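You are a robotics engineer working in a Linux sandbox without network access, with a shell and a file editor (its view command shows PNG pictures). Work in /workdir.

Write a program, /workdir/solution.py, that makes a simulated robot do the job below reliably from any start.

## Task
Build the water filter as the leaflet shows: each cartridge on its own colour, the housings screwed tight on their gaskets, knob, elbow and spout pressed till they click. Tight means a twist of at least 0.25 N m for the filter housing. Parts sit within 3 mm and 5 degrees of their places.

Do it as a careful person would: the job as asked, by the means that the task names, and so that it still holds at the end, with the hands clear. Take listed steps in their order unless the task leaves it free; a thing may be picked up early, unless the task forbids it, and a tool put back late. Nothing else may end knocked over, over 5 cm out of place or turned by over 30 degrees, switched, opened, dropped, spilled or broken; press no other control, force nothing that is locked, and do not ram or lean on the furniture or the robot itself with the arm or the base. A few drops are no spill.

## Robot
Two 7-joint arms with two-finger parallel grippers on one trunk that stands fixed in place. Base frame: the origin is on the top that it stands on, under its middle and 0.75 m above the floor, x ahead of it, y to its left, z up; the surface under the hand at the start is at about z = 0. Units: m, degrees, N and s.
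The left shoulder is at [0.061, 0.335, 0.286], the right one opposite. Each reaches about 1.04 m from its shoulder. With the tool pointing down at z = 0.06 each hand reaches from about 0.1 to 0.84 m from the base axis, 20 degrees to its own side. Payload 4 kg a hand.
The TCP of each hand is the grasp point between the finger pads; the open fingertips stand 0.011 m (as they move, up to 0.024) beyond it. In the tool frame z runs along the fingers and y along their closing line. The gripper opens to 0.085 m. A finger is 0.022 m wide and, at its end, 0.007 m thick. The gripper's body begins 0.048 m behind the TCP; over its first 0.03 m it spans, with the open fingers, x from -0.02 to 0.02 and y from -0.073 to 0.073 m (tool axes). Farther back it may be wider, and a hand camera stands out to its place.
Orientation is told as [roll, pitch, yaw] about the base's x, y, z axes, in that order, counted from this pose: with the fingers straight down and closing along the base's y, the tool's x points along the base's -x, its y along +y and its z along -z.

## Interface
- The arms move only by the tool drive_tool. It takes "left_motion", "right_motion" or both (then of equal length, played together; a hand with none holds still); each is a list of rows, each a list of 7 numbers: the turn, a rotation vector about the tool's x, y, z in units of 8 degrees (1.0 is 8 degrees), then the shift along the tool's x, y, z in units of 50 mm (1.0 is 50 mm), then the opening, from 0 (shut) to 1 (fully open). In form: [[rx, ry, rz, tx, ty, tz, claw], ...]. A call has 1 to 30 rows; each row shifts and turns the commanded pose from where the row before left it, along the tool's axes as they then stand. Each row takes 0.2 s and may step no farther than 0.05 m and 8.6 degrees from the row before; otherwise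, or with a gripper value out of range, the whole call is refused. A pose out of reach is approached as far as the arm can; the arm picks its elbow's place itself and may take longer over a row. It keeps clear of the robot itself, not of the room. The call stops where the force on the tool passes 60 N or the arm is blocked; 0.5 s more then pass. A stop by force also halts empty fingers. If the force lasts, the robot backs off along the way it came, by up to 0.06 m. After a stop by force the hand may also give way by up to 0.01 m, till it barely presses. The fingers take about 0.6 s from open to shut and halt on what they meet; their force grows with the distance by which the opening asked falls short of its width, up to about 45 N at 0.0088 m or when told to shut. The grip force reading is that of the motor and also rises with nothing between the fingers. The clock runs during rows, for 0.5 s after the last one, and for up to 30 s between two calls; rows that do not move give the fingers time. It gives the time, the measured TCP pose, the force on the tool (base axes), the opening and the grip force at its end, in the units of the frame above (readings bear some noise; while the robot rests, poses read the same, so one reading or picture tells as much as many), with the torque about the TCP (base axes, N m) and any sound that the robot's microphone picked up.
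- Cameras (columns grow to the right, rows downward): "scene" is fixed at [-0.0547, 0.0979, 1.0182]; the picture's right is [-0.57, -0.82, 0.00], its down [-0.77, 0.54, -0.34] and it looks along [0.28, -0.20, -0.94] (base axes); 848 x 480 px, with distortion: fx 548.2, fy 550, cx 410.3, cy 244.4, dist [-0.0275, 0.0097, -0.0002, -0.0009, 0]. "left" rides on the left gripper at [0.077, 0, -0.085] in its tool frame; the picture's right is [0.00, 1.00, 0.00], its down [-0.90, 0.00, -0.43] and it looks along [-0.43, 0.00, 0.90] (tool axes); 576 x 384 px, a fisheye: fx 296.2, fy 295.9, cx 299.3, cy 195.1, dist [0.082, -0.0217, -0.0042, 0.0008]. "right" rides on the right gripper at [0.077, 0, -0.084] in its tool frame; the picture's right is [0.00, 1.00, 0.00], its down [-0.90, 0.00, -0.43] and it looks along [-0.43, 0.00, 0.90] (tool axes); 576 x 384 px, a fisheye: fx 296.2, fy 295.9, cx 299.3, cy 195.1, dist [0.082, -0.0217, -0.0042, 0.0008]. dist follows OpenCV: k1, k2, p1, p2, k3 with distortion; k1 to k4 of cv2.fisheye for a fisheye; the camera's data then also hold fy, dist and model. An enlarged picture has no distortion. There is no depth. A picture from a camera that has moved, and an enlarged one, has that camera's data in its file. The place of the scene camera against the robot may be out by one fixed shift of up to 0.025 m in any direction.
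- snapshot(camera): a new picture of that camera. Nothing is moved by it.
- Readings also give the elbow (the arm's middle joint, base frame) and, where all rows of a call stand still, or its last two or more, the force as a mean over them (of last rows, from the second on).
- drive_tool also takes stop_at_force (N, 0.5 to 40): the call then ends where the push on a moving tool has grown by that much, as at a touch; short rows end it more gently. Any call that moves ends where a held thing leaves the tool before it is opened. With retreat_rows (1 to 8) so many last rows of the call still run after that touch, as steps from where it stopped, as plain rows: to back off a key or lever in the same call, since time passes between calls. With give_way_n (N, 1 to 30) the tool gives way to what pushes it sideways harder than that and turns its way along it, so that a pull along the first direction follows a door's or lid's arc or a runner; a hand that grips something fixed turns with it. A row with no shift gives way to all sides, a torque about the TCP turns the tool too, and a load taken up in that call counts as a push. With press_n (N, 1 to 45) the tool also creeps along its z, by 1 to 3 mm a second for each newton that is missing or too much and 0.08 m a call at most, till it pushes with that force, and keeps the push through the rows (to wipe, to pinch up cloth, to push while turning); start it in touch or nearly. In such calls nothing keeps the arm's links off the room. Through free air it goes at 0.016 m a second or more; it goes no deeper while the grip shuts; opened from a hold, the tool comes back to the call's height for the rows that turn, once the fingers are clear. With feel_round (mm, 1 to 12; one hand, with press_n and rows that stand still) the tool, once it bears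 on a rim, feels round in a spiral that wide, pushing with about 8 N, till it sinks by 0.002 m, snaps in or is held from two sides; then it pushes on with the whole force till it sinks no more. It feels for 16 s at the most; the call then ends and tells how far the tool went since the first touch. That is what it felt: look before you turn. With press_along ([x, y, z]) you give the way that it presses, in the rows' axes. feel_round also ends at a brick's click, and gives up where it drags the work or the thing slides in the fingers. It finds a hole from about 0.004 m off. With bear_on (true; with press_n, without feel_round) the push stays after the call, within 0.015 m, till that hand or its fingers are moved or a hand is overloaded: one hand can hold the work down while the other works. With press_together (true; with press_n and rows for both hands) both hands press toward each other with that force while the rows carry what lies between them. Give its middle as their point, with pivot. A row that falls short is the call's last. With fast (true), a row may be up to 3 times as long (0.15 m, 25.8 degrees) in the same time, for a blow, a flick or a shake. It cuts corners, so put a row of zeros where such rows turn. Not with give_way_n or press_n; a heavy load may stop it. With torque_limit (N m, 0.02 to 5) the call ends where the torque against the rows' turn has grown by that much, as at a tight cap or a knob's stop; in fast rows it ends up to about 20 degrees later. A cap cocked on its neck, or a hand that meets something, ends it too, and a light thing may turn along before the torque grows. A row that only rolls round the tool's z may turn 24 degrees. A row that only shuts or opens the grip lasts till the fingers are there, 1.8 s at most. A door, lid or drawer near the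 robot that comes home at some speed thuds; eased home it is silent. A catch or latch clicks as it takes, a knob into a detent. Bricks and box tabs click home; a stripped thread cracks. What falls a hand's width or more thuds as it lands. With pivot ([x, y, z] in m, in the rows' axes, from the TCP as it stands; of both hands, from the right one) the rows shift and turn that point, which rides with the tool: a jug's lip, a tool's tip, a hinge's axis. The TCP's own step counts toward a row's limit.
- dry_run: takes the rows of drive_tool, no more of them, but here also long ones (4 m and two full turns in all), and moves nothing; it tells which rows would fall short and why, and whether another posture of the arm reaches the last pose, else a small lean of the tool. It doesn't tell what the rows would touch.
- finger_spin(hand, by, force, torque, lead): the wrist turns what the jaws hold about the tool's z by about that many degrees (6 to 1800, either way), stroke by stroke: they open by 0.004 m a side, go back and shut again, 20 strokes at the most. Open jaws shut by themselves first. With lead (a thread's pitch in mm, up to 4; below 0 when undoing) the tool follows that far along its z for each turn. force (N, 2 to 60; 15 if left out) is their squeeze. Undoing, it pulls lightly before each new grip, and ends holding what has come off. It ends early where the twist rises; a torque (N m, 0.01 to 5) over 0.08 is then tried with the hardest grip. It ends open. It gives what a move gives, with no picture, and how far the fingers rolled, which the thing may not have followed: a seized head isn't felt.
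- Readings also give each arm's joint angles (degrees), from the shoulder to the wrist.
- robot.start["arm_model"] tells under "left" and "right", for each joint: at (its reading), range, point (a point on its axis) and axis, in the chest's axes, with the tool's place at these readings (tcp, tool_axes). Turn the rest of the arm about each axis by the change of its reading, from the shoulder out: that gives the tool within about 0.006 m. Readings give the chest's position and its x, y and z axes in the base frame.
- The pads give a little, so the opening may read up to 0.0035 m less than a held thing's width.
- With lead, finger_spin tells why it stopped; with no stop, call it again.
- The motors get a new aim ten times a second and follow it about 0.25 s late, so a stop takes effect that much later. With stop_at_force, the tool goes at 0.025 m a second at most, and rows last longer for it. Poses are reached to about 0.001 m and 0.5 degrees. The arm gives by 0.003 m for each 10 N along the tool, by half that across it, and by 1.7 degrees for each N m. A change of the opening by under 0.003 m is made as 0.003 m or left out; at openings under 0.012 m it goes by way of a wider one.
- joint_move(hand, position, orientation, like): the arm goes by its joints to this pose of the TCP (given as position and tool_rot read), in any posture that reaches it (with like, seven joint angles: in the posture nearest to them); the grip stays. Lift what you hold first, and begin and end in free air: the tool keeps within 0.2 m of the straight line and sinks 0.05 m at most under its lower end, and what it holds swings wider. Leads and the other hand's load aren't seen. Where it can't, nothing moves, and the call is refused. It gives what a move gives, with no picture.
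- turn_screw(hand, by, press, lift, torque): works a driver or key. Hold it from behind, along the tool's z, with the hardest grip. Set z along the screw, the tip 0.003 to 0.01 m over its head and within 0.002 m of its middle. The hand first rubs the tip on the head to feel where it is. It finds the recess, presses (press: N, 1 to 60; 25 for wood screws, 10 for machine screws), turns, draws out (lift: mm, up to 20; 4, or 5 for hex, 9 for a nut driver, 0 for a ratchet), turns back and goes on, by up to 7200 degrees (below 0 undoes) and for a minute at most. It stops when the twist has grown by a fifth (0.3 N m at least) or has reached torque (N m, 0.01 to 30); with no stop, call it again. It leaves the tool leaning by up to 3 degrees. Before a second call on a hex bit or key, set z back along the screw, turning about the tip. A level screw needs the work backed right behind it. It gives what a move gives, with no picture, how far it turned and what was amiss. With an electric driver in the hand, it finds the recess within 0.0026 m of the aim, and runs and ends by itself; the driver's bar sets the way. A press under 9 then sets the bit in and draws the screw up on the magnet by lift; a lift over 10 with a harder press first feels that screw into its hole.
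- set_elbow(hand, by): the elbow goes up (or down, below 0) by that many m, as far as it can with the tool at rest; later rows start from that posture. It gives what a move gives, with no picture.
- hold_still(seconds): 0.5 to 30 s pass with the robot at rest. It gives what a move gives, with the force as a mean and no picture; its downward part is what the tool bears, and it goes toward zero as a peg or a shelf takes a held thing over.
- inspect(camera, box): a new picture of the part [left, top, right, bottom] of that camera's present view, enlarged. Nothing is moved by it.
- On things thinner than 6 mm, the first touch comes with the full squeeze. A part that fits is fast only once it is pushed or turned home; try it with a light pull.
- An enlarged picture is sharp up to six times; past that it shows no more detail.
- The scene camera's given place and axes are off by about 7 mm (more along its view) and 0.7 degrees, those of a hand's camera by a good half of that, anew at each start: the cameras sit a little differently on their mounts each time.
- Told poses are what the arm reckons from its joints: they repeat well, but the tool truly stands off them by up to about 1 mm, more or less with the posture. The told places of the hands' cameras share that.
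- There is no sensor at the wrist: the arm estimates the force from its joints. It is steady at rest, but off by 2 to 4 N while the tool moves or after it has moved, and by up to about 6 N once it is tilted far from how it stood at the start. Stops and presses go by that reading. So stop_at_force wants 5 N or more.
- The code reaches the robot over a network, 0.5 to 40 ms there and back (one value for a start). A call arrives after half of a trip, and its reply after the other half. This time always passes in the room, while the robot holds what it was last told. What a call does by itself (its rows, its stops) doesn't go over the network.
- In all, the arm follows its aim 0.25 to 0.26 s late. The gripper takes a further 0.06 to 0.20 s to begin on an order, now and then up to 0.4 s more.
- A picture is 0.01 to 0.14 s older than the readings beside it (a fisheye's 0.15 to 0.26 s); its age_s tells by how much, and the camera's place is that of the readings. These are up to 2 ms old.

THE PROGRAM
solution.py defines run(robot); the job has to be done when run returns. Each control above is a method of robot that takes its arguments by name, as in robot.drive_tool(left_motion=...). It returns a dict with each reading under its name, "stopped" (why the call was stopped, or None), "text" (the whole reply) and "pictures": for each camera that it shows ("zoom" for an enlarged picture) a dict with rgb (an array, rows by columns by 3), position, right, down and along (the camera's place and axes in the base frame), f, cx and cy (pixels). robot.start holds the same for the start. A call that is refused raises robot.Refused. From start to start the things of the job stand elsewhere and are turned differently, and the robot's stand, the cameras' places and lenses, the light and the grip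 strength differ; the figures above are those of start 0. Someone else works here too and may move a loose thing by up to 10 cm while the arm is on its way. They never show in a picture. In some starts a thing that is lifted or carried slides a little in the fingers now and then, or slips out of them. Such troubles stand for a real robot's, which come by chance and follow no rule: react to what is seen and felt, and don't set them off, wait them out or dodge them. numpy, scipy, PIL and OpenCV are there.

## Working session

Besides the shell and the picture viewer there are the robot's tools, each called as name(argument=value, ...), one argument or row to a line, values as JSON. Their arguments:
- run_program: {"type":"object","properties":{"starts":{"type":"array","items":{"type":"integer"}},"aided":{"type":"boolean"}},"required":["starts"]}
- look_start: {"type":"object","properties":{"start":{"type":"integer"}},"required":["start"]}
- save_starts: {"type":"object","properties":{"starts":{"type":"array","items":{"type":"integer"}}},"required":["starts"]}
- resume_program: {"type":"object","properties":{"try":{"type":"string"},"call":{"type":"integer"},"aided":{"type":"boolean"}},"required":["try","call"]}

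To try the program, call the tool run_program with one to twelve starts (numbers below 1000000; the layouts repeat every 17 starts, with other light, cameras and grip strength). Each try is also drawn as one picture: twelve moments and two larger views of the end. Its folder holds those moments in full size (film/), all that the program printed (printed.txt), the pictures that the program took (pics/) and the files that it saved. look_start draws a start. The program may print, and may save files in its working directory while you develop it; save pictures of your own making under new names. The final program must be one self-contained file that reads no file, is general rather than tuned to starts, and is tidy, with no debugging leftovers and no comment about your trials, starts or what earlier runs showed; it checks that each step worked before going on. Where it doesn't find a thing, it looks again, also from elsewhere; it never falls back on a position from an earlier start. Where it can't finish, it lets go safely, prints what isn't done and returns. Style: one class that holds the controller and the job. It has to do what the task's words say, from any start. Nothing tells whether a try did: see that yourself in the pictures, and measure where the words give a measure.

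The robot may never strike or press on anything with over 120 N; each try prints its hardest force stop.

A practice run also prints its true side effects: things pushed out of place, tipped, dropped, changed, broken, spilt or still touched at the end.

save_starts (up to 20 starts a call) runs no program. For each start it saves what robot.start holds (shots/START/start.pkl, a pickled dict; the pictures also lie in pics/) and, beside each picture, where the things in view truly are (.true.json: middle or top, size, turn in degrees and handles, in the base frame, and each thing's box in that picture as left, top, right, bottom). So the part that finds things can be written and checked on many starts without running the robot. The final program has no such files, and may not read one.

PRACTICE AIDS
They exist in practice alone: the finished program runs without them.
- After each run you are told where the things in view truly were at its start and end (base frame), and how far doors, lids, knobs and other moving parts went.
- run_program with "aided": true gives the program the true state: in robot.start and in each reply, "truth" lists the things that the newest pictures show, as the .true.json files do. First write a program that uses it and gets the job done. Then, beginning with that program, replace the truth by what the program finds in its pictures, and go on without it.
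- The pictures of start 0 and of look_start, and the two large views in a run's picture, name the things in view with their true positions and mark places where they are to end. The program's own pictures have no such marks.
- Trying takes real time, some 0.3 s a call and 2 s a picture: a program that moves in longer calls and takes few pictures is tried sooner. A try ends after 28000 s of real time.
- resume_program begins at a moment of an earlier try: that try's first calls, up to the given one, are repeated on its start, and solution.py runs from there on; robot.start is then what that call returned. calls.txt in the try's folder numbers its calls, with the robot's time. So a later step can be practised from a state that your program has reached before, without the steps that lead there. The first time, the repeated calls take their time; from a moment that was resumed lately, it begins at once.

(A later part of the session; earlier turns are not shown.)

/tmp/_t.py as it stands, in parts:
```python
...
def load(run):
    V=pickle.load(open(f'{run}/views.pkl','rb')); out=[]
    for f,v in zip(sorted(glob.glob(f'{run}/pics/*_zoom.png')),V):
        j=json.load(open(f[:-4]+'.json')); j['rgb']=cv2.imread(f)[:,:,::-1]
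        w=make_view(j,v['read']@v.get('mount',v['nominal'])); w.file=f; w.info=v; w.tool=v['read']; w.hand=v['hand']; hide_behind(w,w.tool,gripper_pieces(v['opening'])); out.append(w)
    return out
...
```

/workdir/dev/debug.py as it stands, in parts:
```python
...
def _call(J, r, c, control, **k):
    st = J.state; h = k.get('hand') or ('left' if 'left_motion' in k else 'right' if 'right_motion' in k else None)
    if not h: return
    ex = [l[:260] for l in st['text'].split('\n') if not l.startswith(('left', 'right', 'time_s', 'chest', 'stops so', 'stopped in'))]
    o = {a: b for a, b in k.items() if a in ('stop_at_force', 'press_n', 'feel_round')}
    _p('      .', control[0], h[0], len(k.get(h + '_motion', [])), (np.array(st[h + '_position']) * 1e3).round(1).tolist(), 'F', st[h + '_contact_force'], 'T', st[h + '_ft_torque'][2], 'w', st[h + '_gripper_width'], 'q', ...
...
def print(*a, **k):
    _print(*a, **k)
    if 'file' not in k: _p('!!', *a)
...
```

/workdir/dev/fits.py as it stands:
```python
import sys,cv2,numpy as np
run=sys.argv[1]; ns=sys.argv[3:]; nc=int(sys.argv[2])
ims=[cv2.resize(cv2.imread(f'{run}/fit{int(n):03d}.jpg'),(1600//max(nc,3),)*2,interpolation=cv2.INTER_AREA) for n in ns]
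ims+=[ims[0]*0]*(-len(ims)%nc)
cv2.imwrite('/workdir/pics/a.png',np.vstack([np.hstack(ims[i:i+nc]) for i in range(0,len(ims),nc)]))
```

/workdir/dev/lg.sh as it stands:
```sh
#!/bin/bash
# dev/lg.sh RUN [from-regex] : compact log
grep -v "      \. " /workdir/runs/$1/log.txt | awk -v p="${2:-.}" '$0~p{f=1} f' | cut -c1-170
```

View /workdir/pics/a.png

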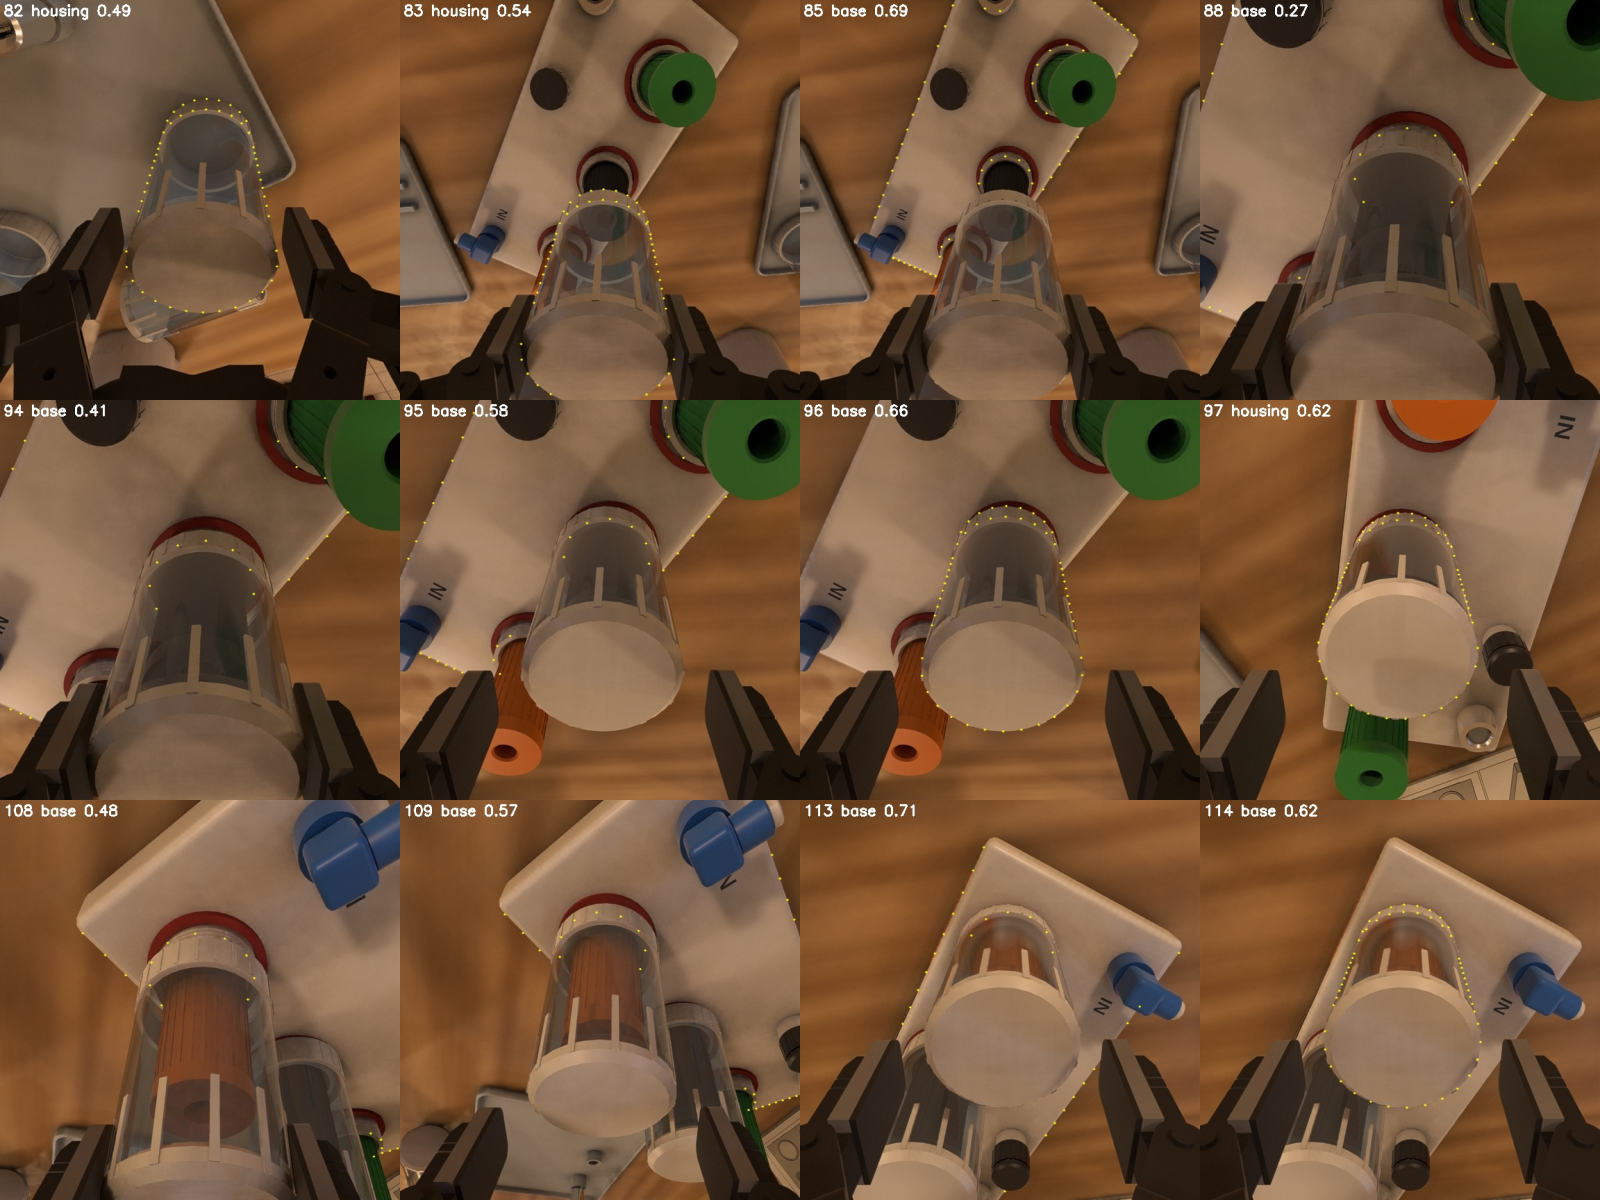

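```bash
cd /workdir && dev/lg.sh 018_start4 "press True" | head -16; sed -n '/ 474.2    load/,/ 628.7    examine/p' runs/018_start3/log.txt | grep -v settled | cut -c1-250 | sed 's/the commanded pose is now//; s/stopped in //; s/(right hand)//' | awk 'NR<36 || NR>52'; python3 dev/fits.py runs/018_start4 4 2 3 4 7 10 12 14 16
```

```text
 157.8    press True
 161.2    follow base #9 0.66 True d (0.1 -0.2 -0.3|-0.0 -0.0 -0.0)
 161.2    examine #10 0.73 (1.2 2.3 27.7|1.7 -2.1 0.3) lean 2.7 True
 161.2   push_home
 177.6    follow base #11 0.66 True d (0.6 -1.2 0.3|-0.1 -0.0 -0.3)
 177.6    examine #12 0.68 (0.8 1.5 26.7|1.0 -1.1 1.3) lean 1.5 True
 202.6    press False
 206.2    follow base #13 0.69 True d (-0.0 -0.0 0.1|-0.0 -0.0 0.0)
 206.2    examine #14 0.73 (-0.0 0.3 28.7|0.3 -0.2 -0.2) lean 0.3 False
 206.2 !! elbow: the elbow doesn't sit right
 206.2   push_home
 210.7    follow base #15 0.68 True d (0.1 -0.1 0.2|-0.0 -0.0 -0.0)
 210.7    examine #16 0.74 (-0.2 0.3 29.0|0.9 0.0 -0.4) lean 0.9 False
 236.7    press False
 240.3    follow base #17 0.70 True d (0.0 0.1 0.0|-0.0 -0.0 0.1)
 240.3    examine #18 0.75 (-0.2 -0.1 29.5|0.5 0.2 -0.2) lean 0.6 False
 474.2    load #86 0.53 #87 0.53 d (-0.0 -0.1 0.1|0.1 -0.1 -0.0)
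 474.2    follow base #88 0.27 True d (2.3 -1.6 -0.3|0.0 0.0 0.0)
 475.3       . d r 1 [355.9, -163.5, 143.1] F [-1.7, 1.1, -1.3] T 0.24 w 0.0557 q [-2, -29] 
 478.0       . d r 12 [354.5, -162.8, 134.0] F [-3.4, 4.1, 0.8] T 0.22 w 0.0551 q [-2, -29] 7 row 11 : the force on the tool changed by as much as was asked; the commanded pose now 
 495.1       . d r 2 [353.9, -163.6, 134.3] F [7.5, 9.8, 5.7] T 0.09 w 0.0551 q [-3, -27] 10 4  the right tool went since the first touch: [-0.0008, -0.001, 0.0003]
 496.2       . d r 3 [348.2, -167.9, 154.2] F [-1.6, 2.6, -1.9] T 0.13 w 0.0551 q [-3, -28] 
 496.2 !! housing: the housing doesn't go in
 496.2   insert
 497.7       . d r 4 [348.0, -167.8, 241.3] F [0.1, 3.6, -3.0] T 0.16 w 0.0551 q [-3, -29] 
 498.6       . j r 0 [356.0, -163.0, 240.3] F [-2.8, 1.3, -2.4] T 0.07 w 0.0551 q [0, -26] 
 499.3       . d r 1 [355.6, -163.1, 225.2] F [-0.8, 1.6, 2.6] T 0.25 w 0.0551 q [0, -25] 
 500.3    load #89 0.51 #90 0.51 d (0.4 -0.4 -0.1|0.1 0.4 -0.0)
 500.3    follow base #91 0.29 True d (-6.3 -6.1 0.2|-0.0 -0.0 -0.3)
 501.3       . d r 1 [349.8, -169.2, 225.4] F [-1.4, 2.4, -2.5] T 0.25 w 0.0551 q [0, -25] 
 505.2       . d r 17 [348.8, -169.4, 142.4] F [-0.4, 0.9, 0.3] T 0.25 w 0.0551 q [0, -24] 8 
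 506.2    load #92 0.54 #93 0.56 d (0.0 0.0 -0.0|-0.1 -0.0 0.0)
 506.2    follow base #94 0.41 True d (-3.4 1.8 -0.2|-0.0 -0.0 0.2)
 507.2       . d r 1 [346.1, -167.2, 143.8] F [-0.4, 1.4, 0.2] T 0.19 w 0.0551 q [0, -24] 
 507.9       . d r 1 [346.9, -168.3, 143.1] F [-1.7, 1.3, 0.5] T 0.16 w 0.0551 q [0, -24] 
 508.6       . d r 1 [346.3, -167.2, 143.9] F [-1.2, 1.9, -0.2] T 0.14 w 0.0551 q [0, -24] 
 511.4       . d r 13 [347.0, -168.0, 134.0] F [1.5, 4.0, -0.5] T -0.01 w 0.0551 q [0, -24] 7 row 11 : the force on the tool changed by as much as was asked; the commanded pose now 
 517.5       . d r 2 [347.0, -168.0, 134.0] F [-0.5, 3.2, 0.4] T 0.07 w 0.0551 q [0, -24] 10 4 row 2 : it sank and bears again, or is held from two sides;  t the right tool went since the first touch: [
 518.8       . d r 3 [347.0, -168.0, 134.0] F [-0.8, 1.0, -0.3] T 0.09 w 0.0693 q [0, -24] 
 519.9       . d r 3 [347.0, -167.6, 164.7] F [-2.2, 1.7, -1.9] T 0.14 w 0.0693 q [0, -25] 
 520.9    follow base #95 0.58 True d (0.0 -0.1 0.1|-0.0 -0.0 -0.1)
 520.9    examine #96 0.66 (1.0 0.6 43.5|0.1 -0.3 64.8) lean 0.3 False
 520.9   tighten
 522.3       . d r 2 [346.6, -167.9, 200.3] F [-0.5, 2.7, -2.6] T 0.23 w 0.0693 q [0, -25] 
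 530.4       . j r 0 [346.1, -167.6, 200.1] F [-2.0, 2.4, -2.2] T 0.07 w 0.0693 q [-4, 123] 
 531.1       . d r 1 [344.5, -167.4, 177.0] F [-2.8, 0.7, 0.2] T 0.08 w 0.0693 q [-4, 122] 
 532.1    follow housing #97 0.62 True d (-1.9 0.3 1.0|0.1 -0.1 0.1)
 533.0       . d r 1 [343.6, -166.9, 178.7] F [-0.3, 0.5, 0.9] T 0.14 w 0.0693 q [-4, 122] 
 535.3       . d r 9 [343.7, -167.2, 137.3] F [-2.8, 1.1, 0.1] T 0.1 w 0.0693 q [-2, 123] 8 
 536.4    follow housing #98 0.50 True d (0.1 -0.0 -0.4|0.1 0.0 0.1)
 537.4       . d r 1 [342.7, -167.0, 136.9] F [-2.1, 3.6, -0.1] T 0.09 w 0.0693 q [-1, 122] 
 588.7       . d r 10 [342.5, -166.5, 129.3] F [-0.2, 2.0, -1.7] T 0.22 w 0.0655 q [-95, 3] 
 591.0       . d r 9 [343.2, -167.6, 131.8] F [0.4, 2.2, 0.3] T 0.06 w 0.0655 q [-102, 48] 
 592.5       . d r 3 [343.4, -167.3, 132.0] F [-0.1, 2.2, -0.6] T 0.07 w 0.0557 q [-102, 48] 
 604.2       . d r 25 [344.2, -168.7, 129.1] F [1.1, -1.7, 9.7] T 0.13 w 0.0557 q [-38, -150] 8 
 606.1       . d r 3 [344.2, -168.7, 129.1] F [-0.9, 1.3, 1.1] T 0.17 w 0.0655 q [-38, -150] 
 609.3       . d r 10 [344.2, -167.5, 126.2] F [-1.1, 3.3, -0.8] T 0.23 w 0.0655 q [-104, -5] 
 611.6       . d r 9 [342.6, -166.7, 129.2] F [-0.9, 2.8, -1.7] T 0.24 w 0.0655 q [-108, 44] 
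 612.3       . d r 1 [343.2, -168.0, 130.9] F [0.4, 2.0, -0.5] T 0.19 w 0.0655 q [-108, 44] 
 613.0       . d r 1 [342.7, -167.0, 129.7] F [-1.0, 1.8, 0.2] T 0.2 w 0.0655 q [-108, 44] 
 614.9       . d r 3 [342.9, -166.9, 129.8] F [-0.2, 4.3, -1.8] T 0.19 w 0.056 q [-108, 45] 
 618.0       . d r 25 [345.9, -165.3, 128.3] F [-1.6, 1.2, 0.7] T 0.21 w 0.0548 q [-92, -34] 8 row 11 : the torque grew by the amount asked;  the measured on
 619.5       . d r 3 [344.9, -165.8, 128.3] F [-0.1, 0.0, 0.7] T 0.24 w 0.0653 q [-92, -35] 
 621.3       . d r 4 [345.2, -165.7, 128.7] F [-1.2, 2.4, -1.6] T 0.22 w 0.0653 q [-105, 36] 
 622.2       . d r 2 [343.4, -167.5, 129.8] F [-2.4, 1.8, -1.2] T 0.1 w 0.0653 q [-106, 45] 
 623.7       . d r 3 [342.9, -167.0, 129.7] F [-4.7, 3.8, 0.4] T 0.17 w 0.0548 q [-106, 45] 
 625.3       . d r 25 [342.9, -166.7, 129.6] F [-0.7, -0.1, 0.4] T -0.31 w 0.0548 q [-105, 41] 8 row 5 : the torque grew by the amount asked;  the measured one
 626.6       . d r 3 [342.9, -166.8, 129.6] F [-1.3, 0.8, -1.1] T 0.26 w 0.0653 q [-105, 41] 
 627.7       . d r 3 [342.8, -167.3, 160.1] F [-1.1, 2.9, -0.5] T 0.19 w 0.0653 q [-109, 42] 
 628.7    follow base #99 0.60 True d (-0.4 0.1 0.3|0.0 0.0 0.1)
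 628.7    examine #100 0.55 (-0.4 0.1 35.1|0.2 -0.2 0.1) lean 0.3 True
```

View /workdir/pics/a.png

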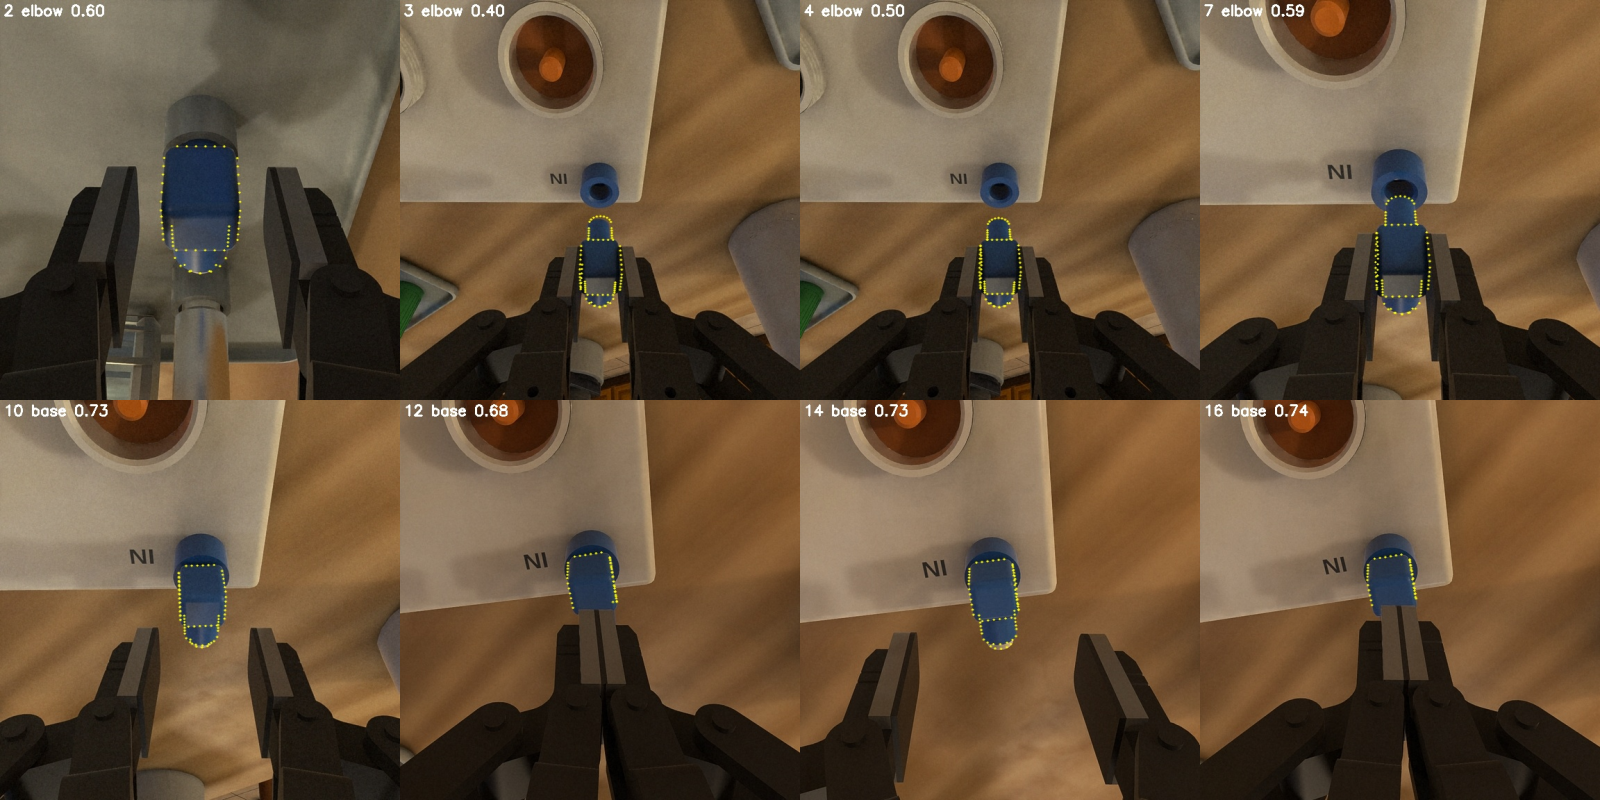

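```bash
cd /workdir && sed -n '/ 537.4 /,/ 588.7 /p' runs/018_start3/log.txt | grep -v settled | cut -c1-100; echo; sed -n '/ 699.5 /,/ 785.7 /p' runs/018_start3/log.txt | grep " 2[0-9] \[\|torque" | cut -c1-150;  dev/lg.sh 018_start9 "INSTALL housing" | head -18;  sed -n '/tighten/,/doesn/p' runs/018_start9/log.txt | grep " 2[0-9] \[\|torque" | cut -c1-150 | head; python3 - <<'E'
import pickle
s=pickle.load(open('/workdir/shots/3/start.pkl','rb'))
print(s['arm_model']['right']['range'])
E
```

```text
 537.4       . d r 1 [342.7, -167.0, 136.9] F [-2.1, 3.6, -0.1] T 0.09 w 0.0693 q [-1, 122] 
 538.1       . d r 1 [344.6, -167.7, 137.2] F [-1.1, 1.6, -0.1] T 0.12 w 0.0693 q [-2, 124] 
 538.8       . d r 1 [343.1, -167.3, 136.9] F [-0.4, -0.2, 1.4] T 0.11 w 0.0693 q [-2, 123] 
 540.1       . d r 3 [343.2, -167.3, 137.0] F [-0.4, -0.3, 1.4] T 0.13 w 0.0551 q [-2, 123] 
 548.6       . d r 25 [344.1, -169.0, 134.9] F [1.9, -2.7, 7.3] T 0.26 w 0.0551 q [56, -94] 8 
 550.4       . d r 3 [344.2, -169.0, 134.9] F [0.5, 2.0, -1.3] T 0.23 w 0.0653 q [56, -94] 
 553.5       . d r 11 [343.6, -167.0, 132.4] F [-1.1, 2.7, -0.6] T 0.17 w 0.0653 q [-94, 21] 
 555.2       . d r 6 [342.6, -167.6, 134.9] F [-2.8, 0.6, 0.0] T 0.16 w 0.0653 q [-99, 52] 
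 556.7       . d r 3 [343.0, -167.0, 135.2] F [0.3, 1.3, 0.6] T 0.16 w 0.0551 q [-99, 52] 
 566.3       . d r 25 [344.2, -169.7, 133.2] F [2.3, -3.5, 8.0] T 0.22 w 0.0551 q [-32, -144] 8 
 568.0       . d r 3 [344.2, -169.8, 133.2] F [-0.3, 2.5, 0.2] T 0.23 w 0.0653 q [-32, -144] 
 571.2       . d r 10 [342.6, -167.7, 129.9] F [-1.7, 0.5, -0.9] T 0.15 w 0.0653 q [-99, -3] 
 573.7       . d r 10 [343.4, -166.5, 133.4] F [-1.5, 3.0, 0.2] T 0.26 w 0.0653 q [-106, 46] 
 574.4       . d r 1 [343.2, -168.7, 134.1] F [-1.0, 2.7, -0.4] T 0.27 w 0.0653 q [-107, 46] 
 575.1       . d r 1 [343.3, -167.1, 133.9] F [-2.0, 1.8, 0.3] T 0.3 w 0.0653 q [-107, 46] 
 576.6       . d r 3 [343.2, -167.3, 134.0] F [-2.9, 0.9, 3.0] T 0.27 w 0.0557 q [-106, 46] 
 583.6       . d r 25 [344.2, -169.1, 132.1] F [-0.3, -5.1, 10.1] T 0.17 w 0.0557 q [-45, -153] 8 
 585.3       . d r 3 [344.2, -169.2, 132.1] F [-1.7, 2.0, 1.2] T 0.17 w 0.0655 q [-45, -153] 
 588.7       . d r 10 [342.5, -166.5, 129.3] F [-0.2, 2.0, -1.7] T 0.22 w 0.0655 q [-95, 3] 

 708.9       . d r 25 [273.3, -117.1, 134.2] F [-1.4, -2.7, 9.5] T 0.26 w 0.0557 q [51, -94] 8 
 725.1       . d r 25 [273.3, -116.5, 132.6] F [-4.3, 0.4, 7.7] T 0.07 w 0.0551 q [-16, -129] 8 
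 744.5       . d r 25 [273.4, -117.0, 131.0] F [0.0, -3.1, 8.5] T 0.36 w 0.0551 q [-32, -137] 8 
 762.0       . d r 25 [273.1, -117.0, 129.6] F [-2.3, -2.2, 9.4] T 0.11 w 0.0557 q [-36, -141] 8 
 775.0       . d r 25 [273.5, -114.8, 128.5] F [0.5, 2.2, 1.4] T 0.07 w 0.0551 q [-86, -20] 8 stopped in row 10 (right hand): the torque grew by the a
 782.3       . d r 25 [272.4, -116.3, 129.4] F [-1.0, 3.7, -0.8] T -0.37 w 0.0551 q [-101, 50] 8 stopped in row 4 (right hand): the torque grew by the
 470.2 INSTALL housing
 470.2   plan housing right cost 0.6 tilt 16 w 0.055 [ 0.2043 -0.4899  0.0571] lean 0 
 482.6    follow housing #81 0.48 True d (-0.8 -1.5 -1.6|0.1 0.2 0.0)
 487.9    follow housing #82 0.52 True d (0.1 0.2 -0.2|-0.0 -0.0 0.1)
 491.6   insert
 500.5    load #83 0.50 #84 0.47 d (0.4 -0.2 -0.2|0.2 0.3 -0.0)
 500.5    follow base #85 0.62 True d (0.1 -0.2 -0.1|-0.0 -0.0 -0.1)
 505.8    load #86 0.41 #87 0.39 d (0.2 0.0 0.0|0.0 0.1 -0.0)
 505.8    follow base #88 0.37 True d (-0.4 -0.3 -0.3|-0.0 -0.0 0.0)
 520.5    follow base #89 0.63 True d (-0.1 -0.1 -0.3|-0.1 -0.0 0.0)
 520.5    examine #90 0.58 (-1.2 -0.8 43.9|-0.0 0.1 -99.4) lean 0.1 False
 520.5   tighten
 532.3    follow housing #91 0.67 True d (-1.8 0.3 -0.0|-0.2 -0.2 0.1)
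 538.1    follow housing #92 0.56 True d (-0.3 -0.2 -0.3|-0.0 0.1 -0.0)
 617.8    follow base #93 0.52 True d (-2.0 1.6 -0.3|0.0 -0.0 -0.0)
 617.8    examine #94 0.46 (-2.5 0.2 36.1|-0.2 0.6 0.1) lean 0.6 True
 617.8 !! housing: the housing doesn't sit right
 617.8   tighten
 546.9       . d r 25 [315.8, -88.5, 135.2] F [1.7, -1.0, 8.8] T 0.06 w 0.0555 q [57, -91] 8 
 562.9       . d r 25 [316.1, -89.0, 133.2] F [2.3, -2.7, 7.7] T 0.22 w 0.0552 q [-34, -146] 8 
 579.6       . d r 25 [316.0, -88.3, 131.7] F [0.7, -2.8, 7.0] T 0.14 w 0.0549 q [-33, -145] 8 
 595.6       . d r 25 [316.5, -89.2, 130.2] F [1.0, -4.0, 9.6] T 0.14 w 0.0552 q [-42, -152] 8 
 607.7       . d r 25 [316.7, -85.9, 130.2] F [-0.1, -1.7, 3.4] T 0.22 w 0.0549 q [-85, -25] 8 stopped in row 10 (right hand): the torque grew by the 
 614.3       . d r 25 [315.3, -87.4, 130.2] F [1.8, 0.8, 4.6] T -0.12 w 0.0552 q [-100, 52] 8 stopped in row 3 (right hand): the torque grew by the am
 641.0       . d r 25 [315.8, -87.6, 129.0] F [1.3, 2.0, 6.0] T -0.73 w 0.0552 q [-1, 118] 8 stopped in row 2 (right hand): the torque grew by the amo
 647.2       . d r 25 [314.7, -87.6, 128.4] F [1.2, 2.4, 4.2] T -0.96 w 0.0555 q [-2, 120] 8 stopped in row 3 (right hand): the torque grew by the amo
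[[-175.0, 175.0], [-126.0, 126.0], [-175.0, 175.0], [2.0, 145.0], [-175.0, 175.0], [-117.0, 117.0], [-175.0, 175.0]]
```

```bash
cd /workdir && grep -l finger_spin runs/*/calls.txt; grep -h -i -B1 -A3 "spin" runs/0*/printed.txt | cut -c1-420 | head -40; grep -n "finger_spin" dev/*.py | cut -c1-250; grep -n "drive_tool" runs/018_start9/calls.txt | awk -F: 'NR%60==0' | cut -c1-200; grep -n " 53[0-9]\.[0-9]" runs/018_start9/calls.txt | cut -c1-160
```

```text
runs/007_start2/calls.txt
dev/e4.py:47:        x.upd(robot.finger_spin(hand=h,by=360,force=30,torque=0.4,lead=3)); x.show(h,'spin'); x.truth('filter',h)
130:130 221.3 s drive_tool
227:227 340.2 s drive_tool
333:333 494.0 s drive_tool
413:413 643.9 s drive_tool
350:350 530.5 s joint_move
351:351 531.2 s drive_tool
352:352 532.3 s hold_still
353:353 532.3 s inspect
354:354 533.2 s drive_tool
355:355 534.0 s drive_tool
356:356 534.7 s drive_tool
357:357 537.1 s drive_tool
358:358 538.1 s hold_still
359:359 538.1 s inspect
360:360 539.9 s drive_tool
```

```bash
cd /workdir && sed -n 30,48p dev/e4.py | cut -c1-260; cat runs/007_start2/printed.txt | cut -c1-330 | tail -30; grep -A3 -B3 finger_spin runs/007_start2/calls.txt; sed -n 358,366p runs/018_start9/calls.txt
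```

```text
    R=rpy(0,0,90); E=np.array([0.203,-0.419,0.095])
    x.p(x.k[h].ik(E,R).round())
    R=Rot.from_rotvec(np.radians(15)*np.array([-0.53,-0.85,0])*-1).as_matrix()@rpy(0,0,148)
    x.p(x.k[h].ik(E,R).round(), R[:,2])
    x.jm(h,E+[0,0,0.15],R); x.move(h,E+[0,0,0.15],R,claw=1);x.fine(h,E,R); x.grip(h,0); x.show(h,'grip'); x.zoom(h,E-[0,0,0.04],0.07)
    x.rel(h,[0,0,0.18],5)
    R=Rot.from_euler('z',75,degrees=True).as_matrix()@R; T=N+[0,0,0.091]
    x.jm(h,T+[0,0,0.12],R); x.fine(h,T+[0,0,0.08],R); x.zoom(h,N+[0,0,0.1],0.09); x.truth('housing',h)
    x.fine(h,T+[0,0,0.004],R); x.zoom(h,N+[0,0,0.04],0.07)
    for i in range(10):
        x.rel(h,[0,0,-0.002]); x.show(h,'dn')
        if x.st[h+'_contact_force'][2]>8: break
    x.grip(h,1); x.show(h,'open'); x.rel(h,[0,0,0.08],3); x.truth('filter housing',h)
    x.jm(h,[0.35,-0.55,0.3],rpy(0,0,90))
    h='left'; R=rpy(0,0,120); T=N+[0,0,0.088]
    x.jm(h,T+[0,0,0.1],R); x.move(h,T+[0,0,0.1],R,claw=1); x.fine(h,T,R); x.zoom(h,N+[0,0,0.04],0.07)
    for i in range(5):
        x.upd(robot.finger_spin(hand=h,by=360,force=30,torque=0.4,lead=3)); x.show(h,'spin'); x.truth('filter',h)
        x.p(x.st['text'][-400:])
79 85.3 s drive_tool
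80 86.0 s drive_tool
81 86.1 s inspect
82 109.5 s finger_spin
83 109.6 s snapshot
84 142.2 s finger_spin
85 142.2 s snapshot
86 175.1 s finger_spin
87 175.2 s snapshot
88 207.8 s finger_spin
89 207.9 s snapshot
90 210.2 s finger_spin
91 210.3 s snapshot
358 538.1 s hold_still
359 538.1 s inspect
360 539.9 s drive_tool
361 546.9 s drive_tool
362 548.7 s drive_tool
363 551.9 s drive_tool
364 553.6 s drive_tool
365 554.3 s drive_tool
366 555.9 s drive_tool
```

```bash
cd /workdir && ls runs/007_start2 runs/008* runs/009* | grep -v "^fit" | head -30; grep -n -i -A2 "spin" runs/007_start2/log.txt | cut -c1-400 | head -40
```

```text
runs/007_start2:
calls.txt
film
film.png
log.txt
pics
printed.txt
solution.py

runs/008_start2:
calls.txt
film
film.png
log.txt
pics
printed.txt
solution.py

runs/009_start2:
calls.txt
film
film.png
log.txt
pics
printed.txt
solution.py
64:spin t 109.5 [0.2777, -0.1019, 0.1348] [0.2, -0.1, -59.7] F [0.6, 1.0, -1.2] Tz -0.01 w 0.0508 0.1  ['fingers rolled: 360.0', 'strokes: 3']
65-   TRUTH water filter base [0.29, -0.193, 0.028] -99.0 0 [0.0, 0.056]
66-   TRUTH filter housing [0.255, -0.503, 0.054] 180.0 0 [0.004, 0.104]
--
83:spin t 142.2 [0.2767, -0.1013, 0.1348] [-0.3, -0.5, -59.9] F [-1.3, -0.7, -3.3] Tz -0.01 w 0.0508 0.0  ['fingers rolled: 360.0', 'strokes: 3']
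84-   TRUTH water filter base [0.29, -0.193, 0.028] -99.0 0 [0.0, 0.056]
85-   TRUTH filter housing [0.255, -0.503, 0.054] 180.0 0 [0.004, 0.104]
--
102:spin t 175.1 [0.2775, -0.0999, 0.1349] [-0.2, -0.6, -59.8] F [-0.7, 0.1, -2.3] Tz -0.07 w 0.0508 0.1  ['fingers rolled: 360.0', 'strokes: 3']
103-   TRUTH water filter base [0.29, -0.193, 0.028] -99.0 0 [0.0, 0.056]
104-   TRUTH filter housing [0.255, -0.503, 0.054] 180.0 0 [0.004, 0.104]
--
121:spin t 207.8 [0.2762, -0.1003, 0.1358] [-0.3, -0.5, -59.9] F [0.3, -0.6, -2.4] Tz -0.13 w 0.0508 0.0  ['fingers rolled: 360.0', 'strokes: 3']
122-   TRUTH water filter base [0.29, -0.193, 0.028] -99.0 0 [0.0, 0.056]
123-   TRUTH filter housing [0.255, -0.503, 0.054] 180.0 0 [0.004, 0.104]
--
141:spin t 210.2 [0.2757, -0.0999, 0.1391] [-0.5, -0.5, -59.9] F [-1.2, 0.2, 0.0] Tz 0.13 w 0.0 37.0 the jaws are shut, and hold nothing ['fingers rolled: 0.0', 'strokes: 0', 'stopped: the jaws are shut, and hold nothing']
142-   TRUTH water filter base [0.29, -0.193, 0.028] -99.0 0 [0.0, 0.056]
143-   TRUTH filter housing [0.255, -0.503, 0.054] 180.0 0 [0.004, 0.104]
```

```bash
cd /workdir && cat > solution.py <<'E'
import numpy as np
def run(robot):
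    def show(r,t):
        print(t,r['time_s'],r['right_position'],r['right_tool_rot'],r['right_contact_force'],r['right_ft_torque'],r['right_gripper_width'],r['right_joint angles'],'|',r['stopped'],[l for l in r['text'].split('\n') if not l.startswith(('left','right','time_s','chest'))])
        for o in r.get('truth',{}).get('things',[]) if isinstance(r.get('truth'),dict) else r.get('truth',[]):
            if o['name'] in('water filter base',) or o['name']=='filter housing' and o['centre'][2]>0.07: print('   ',o['name'],o['centre'],o['yaw'],o['tilt'])
    r=robot.hold_still(seconds=0.5); w=r['right_gripper_width']/0.085
    r=robot.drive_tool(right_motion=[[0,0,5/8,0,0,0,w]]*20); show(r,'roll')
    for i in range(3):
        r=robot.finger_spin(hand='right',by=1500,force=30,torque=0.45,lead=3); show(r,'spin')
        show(robot.snapshot(camera='right'),'snap') if 0 else None
    for i in range(2):
        robot.drive_tool(right_motion=[[0,0,0,0,0,0,0]]*3)
        r=robot.drive_tool(right_motion=[[0,0,1/8,0,0,0,0]]*12,torque_limit=0.3); show(r,'test')
        robot.drive_tool(right_motion=[[0,0,0,0,0,0,w]]*3)
    robot.drive_tool(right_motion=[[0,0,0,0,0,-.5,w]]*3)
E
```

```text
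(no output)
```

resume_program(
  try="018_start9",
  call=359,
  aided=true,
)

```text
start 9: the program ran to its end; ended at 658 s after 12 calls; force stops 0; side effects: none; picture: runs/019_start9/film.png
truly, at the start (base frame, m): water filter base middle [0.302, -0.112, 0.028], turned 148.0 degrees; housing gasket middle [0.297, 0.121, 0.014], turned 0.0 degrees; sediment cartridge middle [0.197, 0.205, 0.047], turned 0.0 degrees; housing gasket middle [0.297, 0.205, 0.014], turned 0.0 degrees; carbon cartridge middle [0.197, 0.289, 0.047], turned 0.0 degrees; housing gasket middle [0.297, 0.289, 0.014], turned 0.0 degrees; mineral cartridge middle [0.197, 0.121, 0.047], turned 0.0 degrees; filter housing middle [0.203, -0.319, 0.054], turned 180.0 degrees; filter housing middle [0.186, -0.408, 0.032], turned -97.0 degrees; filter housing middle [0.203, -0.491, 0.054], turned 180.0 degrees; swivel spout middle [0.305, -0.486, 0.073], turned -180.0 degrees; inlet elbow middle [0.305, -0.389, 0.023], turned 180.0 degrees; tap knob middle [0.305, -0.315, 0.015], turned 180.0 degrees; water filter leaflet middle [0.583, -0.084, 0.133], turned -91.0 degrees; filter housing tray middle [0.255, -0.405, 0.011], turned 180.0 degrees; spray bottle trigger middle [0.45, -0.749, 0.097], turned to -0.0 degrees (shut 0.0, open 20.0)
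truly, at the end (base frame, m): water filter base middle [0.302, -0.112, 0.028], turned 148.0 degrees; housing gasket middle [0.39, -0.135, 0.032], turned -70.0 degrees; sediment cartridge middle [0.391, -0.135, 0.073], turned -66.0 degrees; housing gasket middle [0.317, -0.089, 0.031], turned 29.0 degrees; carbon cartridge middle [0.317, -0.088, 0.073], turned -127.0 degrees; housing gasket middle [0.242, -0.042, 0.032], turned 49.0 degrees; mineral cartridge middle [0.242, -0.041, 0.073], turned 49.0 degrees; filter housing middle [0.203, -0.319, 0.054], turned -180.0 degrees; filter housing middle [0.185, -0.408, 0.032], turned -170.0 degrees; filter housing middle [0.316, -0.088, 0.083], turned -140.0 degrees; swivel spout middle [0.305, -0.486, 0.073], turned -180.0 degrees; inlet elbow middle [0.369, -0.213, 0.049], turned 150.0 degrees; tap knob middle [0.242, -0.125, 0.053], turned 165.0 degrees; water filter leaflet middle [0.583, -0.084, 0.133], turned -91.0 degrees; filter cartridge tray middle [0.254, 0.205, 0.006], turned 0.0 degrees; filter housing tray middle [0.255, -0.405, 0.011], turned -180.0 degrees
truly, parts that move: spray bottle trigger turns from 0 (shut) to 20 (open) degrees: -0 at the start, -0 to -0 on the way, -0 at the end
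roll 543.7 [0.3154, -0.0879, 0.1372] [0.0, -0.3, -111.8] [2.6, 0.5, 0.7] [-0.14, 0.3, 0.01] 0.0698 [61.6, 20.6, 23.4, 118.9, -11.6, 42.9, 37.3] | None []
    water filter base [0.302, -0.112, 0.028] 148.0 0
    filter housing [0.316, -0.088, 0.092] -131.0 0
spin 612.0 [0.3161, -0.0878, 0.1289] [0.6, 0.2, -11.3] [0.9, 0.8, 3.1] [-0.02, 0.02, -0.01] 0.0701 [96.0, 47.8, 86.6, 121.1, -53.9, 67.6, -174.9] | None ['fingers rolled: 980.0', 'strokes: 6']
    water filter base [0.302, -0.112, 0.028] 148.0 0
    filter housing [0.316, -0.088, 0.084] -30.0 0
spin 637.4 [0.3155, -0.087, 0.1279] [0.0, -0.3, 114.7] [3.2, -1.8, 1.0] [0.2, 0.29, 0.09] 0.0698 [79.2, 26.2, 48.6, 120.4, -28.3, 45.2, -78.3] | the twist at the wrist rose to the torque asked for ['fingers rolled: 91.0', 'strokes: 3', 'stopped: the twist at the wrist rose to the torque asked for']
    water filter base [0.302, -0.112, 0.028] 148.0 0
    filter housing [0.316, -0.088, 0.083] -139.0 0
spin 649.0 [0.3152, -0.0866, 0.1274] [0.1, -0.3, 114.9] [0.2, -0.4, 1.9] [0.05, -0.09, 0.04] 0.0698 [78.8, 26.1, 48.0, 120.4, -28.0, 45.0, -78.5] | the twist at the wrist rose to the torque asked for ['fingers rolled: 0.0', 'strokes: 2', 'stopped: the twist at the wrist rose to the torque asked for']
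    water filter base [0.302, -0.112, 0.028] 148.0 0
    filter housing [0.316, -0.088, 0.083] -140.0 0
test 651.5 [0.3151, -0.0866, 0.1272] [0.0, -0.3, 115.2] [2.3, -0.1, 2.4] [-0.18, 0.86, 0.19] 0.0555 [78.8, 26.0, 47.8, 120.4, -27.9, 44.9, -78.3] | stopped in row 3 (right hand): the torque grew by the amount asked; the commanded pose is now the measured one ['stopped in row 3 (right hand): the torque grew by the amount asked; the commanded pose is now the measured one']
    water filter base [0.302, -0.112, 0.028] 148.0 0
    filter housing [0.316, -0.088, 0.083] -140.0 0
test 655.3 [0.3152, -0.0867, 0.1272] [0.0, -0.3, 115.6] [0.2, -1.0, 4.3] [-0.05, 0.59, 0.29] 0.0555 [78.7, 26.0, 47.7, 120.4, -27.8, 44.9, -78.0] | stopped in row 2 (right hand): the torque grew by the amount asked; the commanded pose is now the measured one ['stopped in row 2 (right hand): the torque grew by the amount asked; the commanded pose is now the measured one']
    water filter base [0.302, -0.112, 0.028] 148.0 0
    filter housing [0.316, -0.088, 0.083] -140.0 0
```

```bash
cd /workdir && cat > solution.py <<'E'
import numpy as np
def run(robot):
    def show(r,t):
        print(t,r['time_s'],r['right_position'],r['right_tool_rot'][2],r['right_gripper_width'],[round(q) for q in r['right_joint angles']],r['right_elbow'],'|',[l for l in r['text'].split('\n') if not l.startswith(('left','right','time_s','chest'))],[o['yaw'] for o in r['truth']['things'] if o['name']=='filter housing' and o['centre'][2]>0.07] if isinstance(r['truth'],dict) else [o['yaw'] for o in r['truth'] if o['name']=='filter housing' and o['centre'][2]>0.07])
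    r=robot.hold_still(seconds=0.5); w=r['right_gripper_width']/0.085
    r=robot.drive_tool(right_motion=[[0,0,5/8,0,0,0,w]]*24); r=robot.set_elbow(hand='right',by=0.3); show(r,'roll')
    for by in [120]*4+[90]*2+[240,120,120,120,120]:
        r=robot.finger_spin(hand='right',by=by,force=30,torque=0.45,lead=3); show(r,'spin%d'%by)
        if r['stopped']: break
    robot.drive_tool(right_motion=[[0,0,0,0,0,-.5,w]]*3)
E
```

```text
(no output)
```

resume_program(
  try="018_start9",
  call=359,
  aided=true,
)

```text
start 9: the program ran to its end; ended at 699 s after 13 calls; force stops 0; side effects: none; picture: runs/020_start9/film.png
truly, at the start (base frame, m): water filter base middle [0.302, -0.112, 0.028], turned 148.0 degrees; housing gasket middle [0.297, 0.121, 0.014], turned 0.0 degrees; sediment cartridge middle [0.197, 0.205, 0.047], turned 0.0 degrees; housing gasket middle [0.297, 0.205, 0.014], turned 0.0 degrees; carbon cartridge middle [0.197, 0.289, 0.047], turned 0.0 degrees; housing gasket middle [0.297, 0.289, 0.014], turned 0.0 degrees; mineral cartridge middle [0.197, 0.121, 0.047], turned 0.0 degrees; filter housing middle [0.203, -0.319, 0.054], turned 180.0 degrees; filter housing middle [0.186, -0.408, 0.032], turned -97.0 degrees; filter housing middle [0.203, -0.491, 0.054], turned 180.0 degrees; swivel spout middle [0.305, -0.486, 0.073], turned -180.0 degrees; inlet elbow middle [0.305, -0.389, 0.023], turned 180.0 degrees; tap knob middle [0.305, -0.315, 0.015], turned 180.0 degrees; water filter leaflet middle [0.583, -0.084, 0.133], turned -91.0 degrees; filter housing tray middle [0.255, -0.405, 0.011], turned 180.0 degrees; spray bottle trigger middle [0.45, -0.749, 0.097], turned to -0.0 degrees (shut 0.0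, open 20.0)
truly, at the end (base frame, m): water filter base middle [0.301, -0.112, 0.028], turned 149.0 degrees; housing gasket middle [0.389, -0.135, 0.032], turned -70.0 degrees; sediment cartridge middle [0.391, -0.135, 0.073], turned -66.0 degrees; housing gasket middle [0.316, -0.089, 0.031], turned 30.0 degrees; carbon cartridge middle [0.316, -0.088, 0.073], turned -127.0 degrees; housing gasket middle [0.241, -0.043, 0.032], turned 50.0 degrees; mineral cartridge middle [0.24, -0.042, 0.073], turned 49.0 degrees; filter housing middle [0.203, -0.319, 0.054], turned -180.0 degrees; filter housing middle [0.185, -0.408, 0.032], turned -170.0 degrees; filter housing middle [0.315, -0.089, 0.083], turned -137.0 degrees; swivel spout middle [0.305, -0.486, 0.073], turned -180.0 degrees; inlet elbow middle [0.369, -0.213, 0.049], turned 150.0 degrees; tap knob middle [0.241, -0.125, 0.053], turned 165.0 degrees; water filter leaflet middle [0.583, -0.084, 0.133], turned -91.0 degrees; filter cartridge tray middle [0.254, 0.205, 0.006], turned 0.0 degrees; filter housing tray middle [0.255, -0.405, 0.011], turned -180.0 degrees
truly, parts that move: spray bottle trigger turns from 0 (shut) to 20 (open) degrees: -0 at the start, -0 to -0 on the way, -0 at the end
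roll 545.4 [0.3155, -0.0874, 0.1376] -131.6 0.0698 [66, 21, 30, 119, -15, 44, 21] [0.1281, -0.1899, 0.6769] | [] [-131.0]
spin120 553.4 [0.3158, -0.0876, 0.1368] 108.2 0.0701 [75, 23, 42, 120, -22, 45, -91] [0.11, -0.1659, 0.67] | ['fingers rolled: 120.0', 'strokes: 2'] [109.0]
spin120 562.1 [0.3156, -0.0878, 0.1357] -11.6 0.0701 [97, 50, 90, 120, -54, 71, -175] [0.0319, -0.0069, 0.554] | ['fingers rolled: 120.0', 'strokes: 2'] [-11.0]
spin120 578.5 [0.316, -0.0878, 0.1345] -11.8 0.0698 [97, 49, 89, 121, -54, 70, -175] [0.0341, -0.0099, 0.5577] | ['fingers rolled: 120.0', 'strokes: 2'] [-131.0]
spin120 602.2 [0.3161, -0.0876, 0.1338] 48.1 0.0698 [92, 36, 72, 120, -43, 56, -128] [0.0599, -0.078, 0.623] | ['fingers rolled: 120.0', 'strokes: 3'] [109.0]
spin90 616.2 [0.316, -0.0877, 0.1331] 18.4 0.0688 [94, 39, 77, 120, -46, 59, -154] [0.053, -0.061, 0.609] | ['fingers rolled: 90.0', 'strokes: 2'] [19.0]
spin90 637.2 [0.3159, -0.0879, 0.132] 48.1 0.0698 [89, 32, 66, 121, -39, 52, -132] [0.0741, -0.1029, 0.64] | ['fingers rolled: 90.0', 'strokes: 2'] [-72.0]
spin240 666.9 [0.3154, -0.088, 0.1301] 168.6 0.0698 [61, 21, 24, 120, -15, 41, -38] [0.1399, -0.1992, 0.678] | ['fingers rolled: 240.0', 'strokes: 3'] [48.0]
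spin120 675.1 [0.3151, -0.0874, 0.1299] 48.4 0.0691 [77, 25, 46, 121, -28, 44, -145] [0.1078, -0.156, 0.6659] | ['fingers rolled: 120.0', 'strokes: 2'] [-73.0]
spin120 697.9 [0.3147, -0.0879, 0.129] 101.1 0.0691 [74, 24, 41, 121, -25, 43, -95] [0.116, -0.1661, 0.6691] | ['fingers rolled: 60.0', 'strokes: 3', 'stopped: the twist at the wrist rose to the torque asked for'] [-137.0]
```

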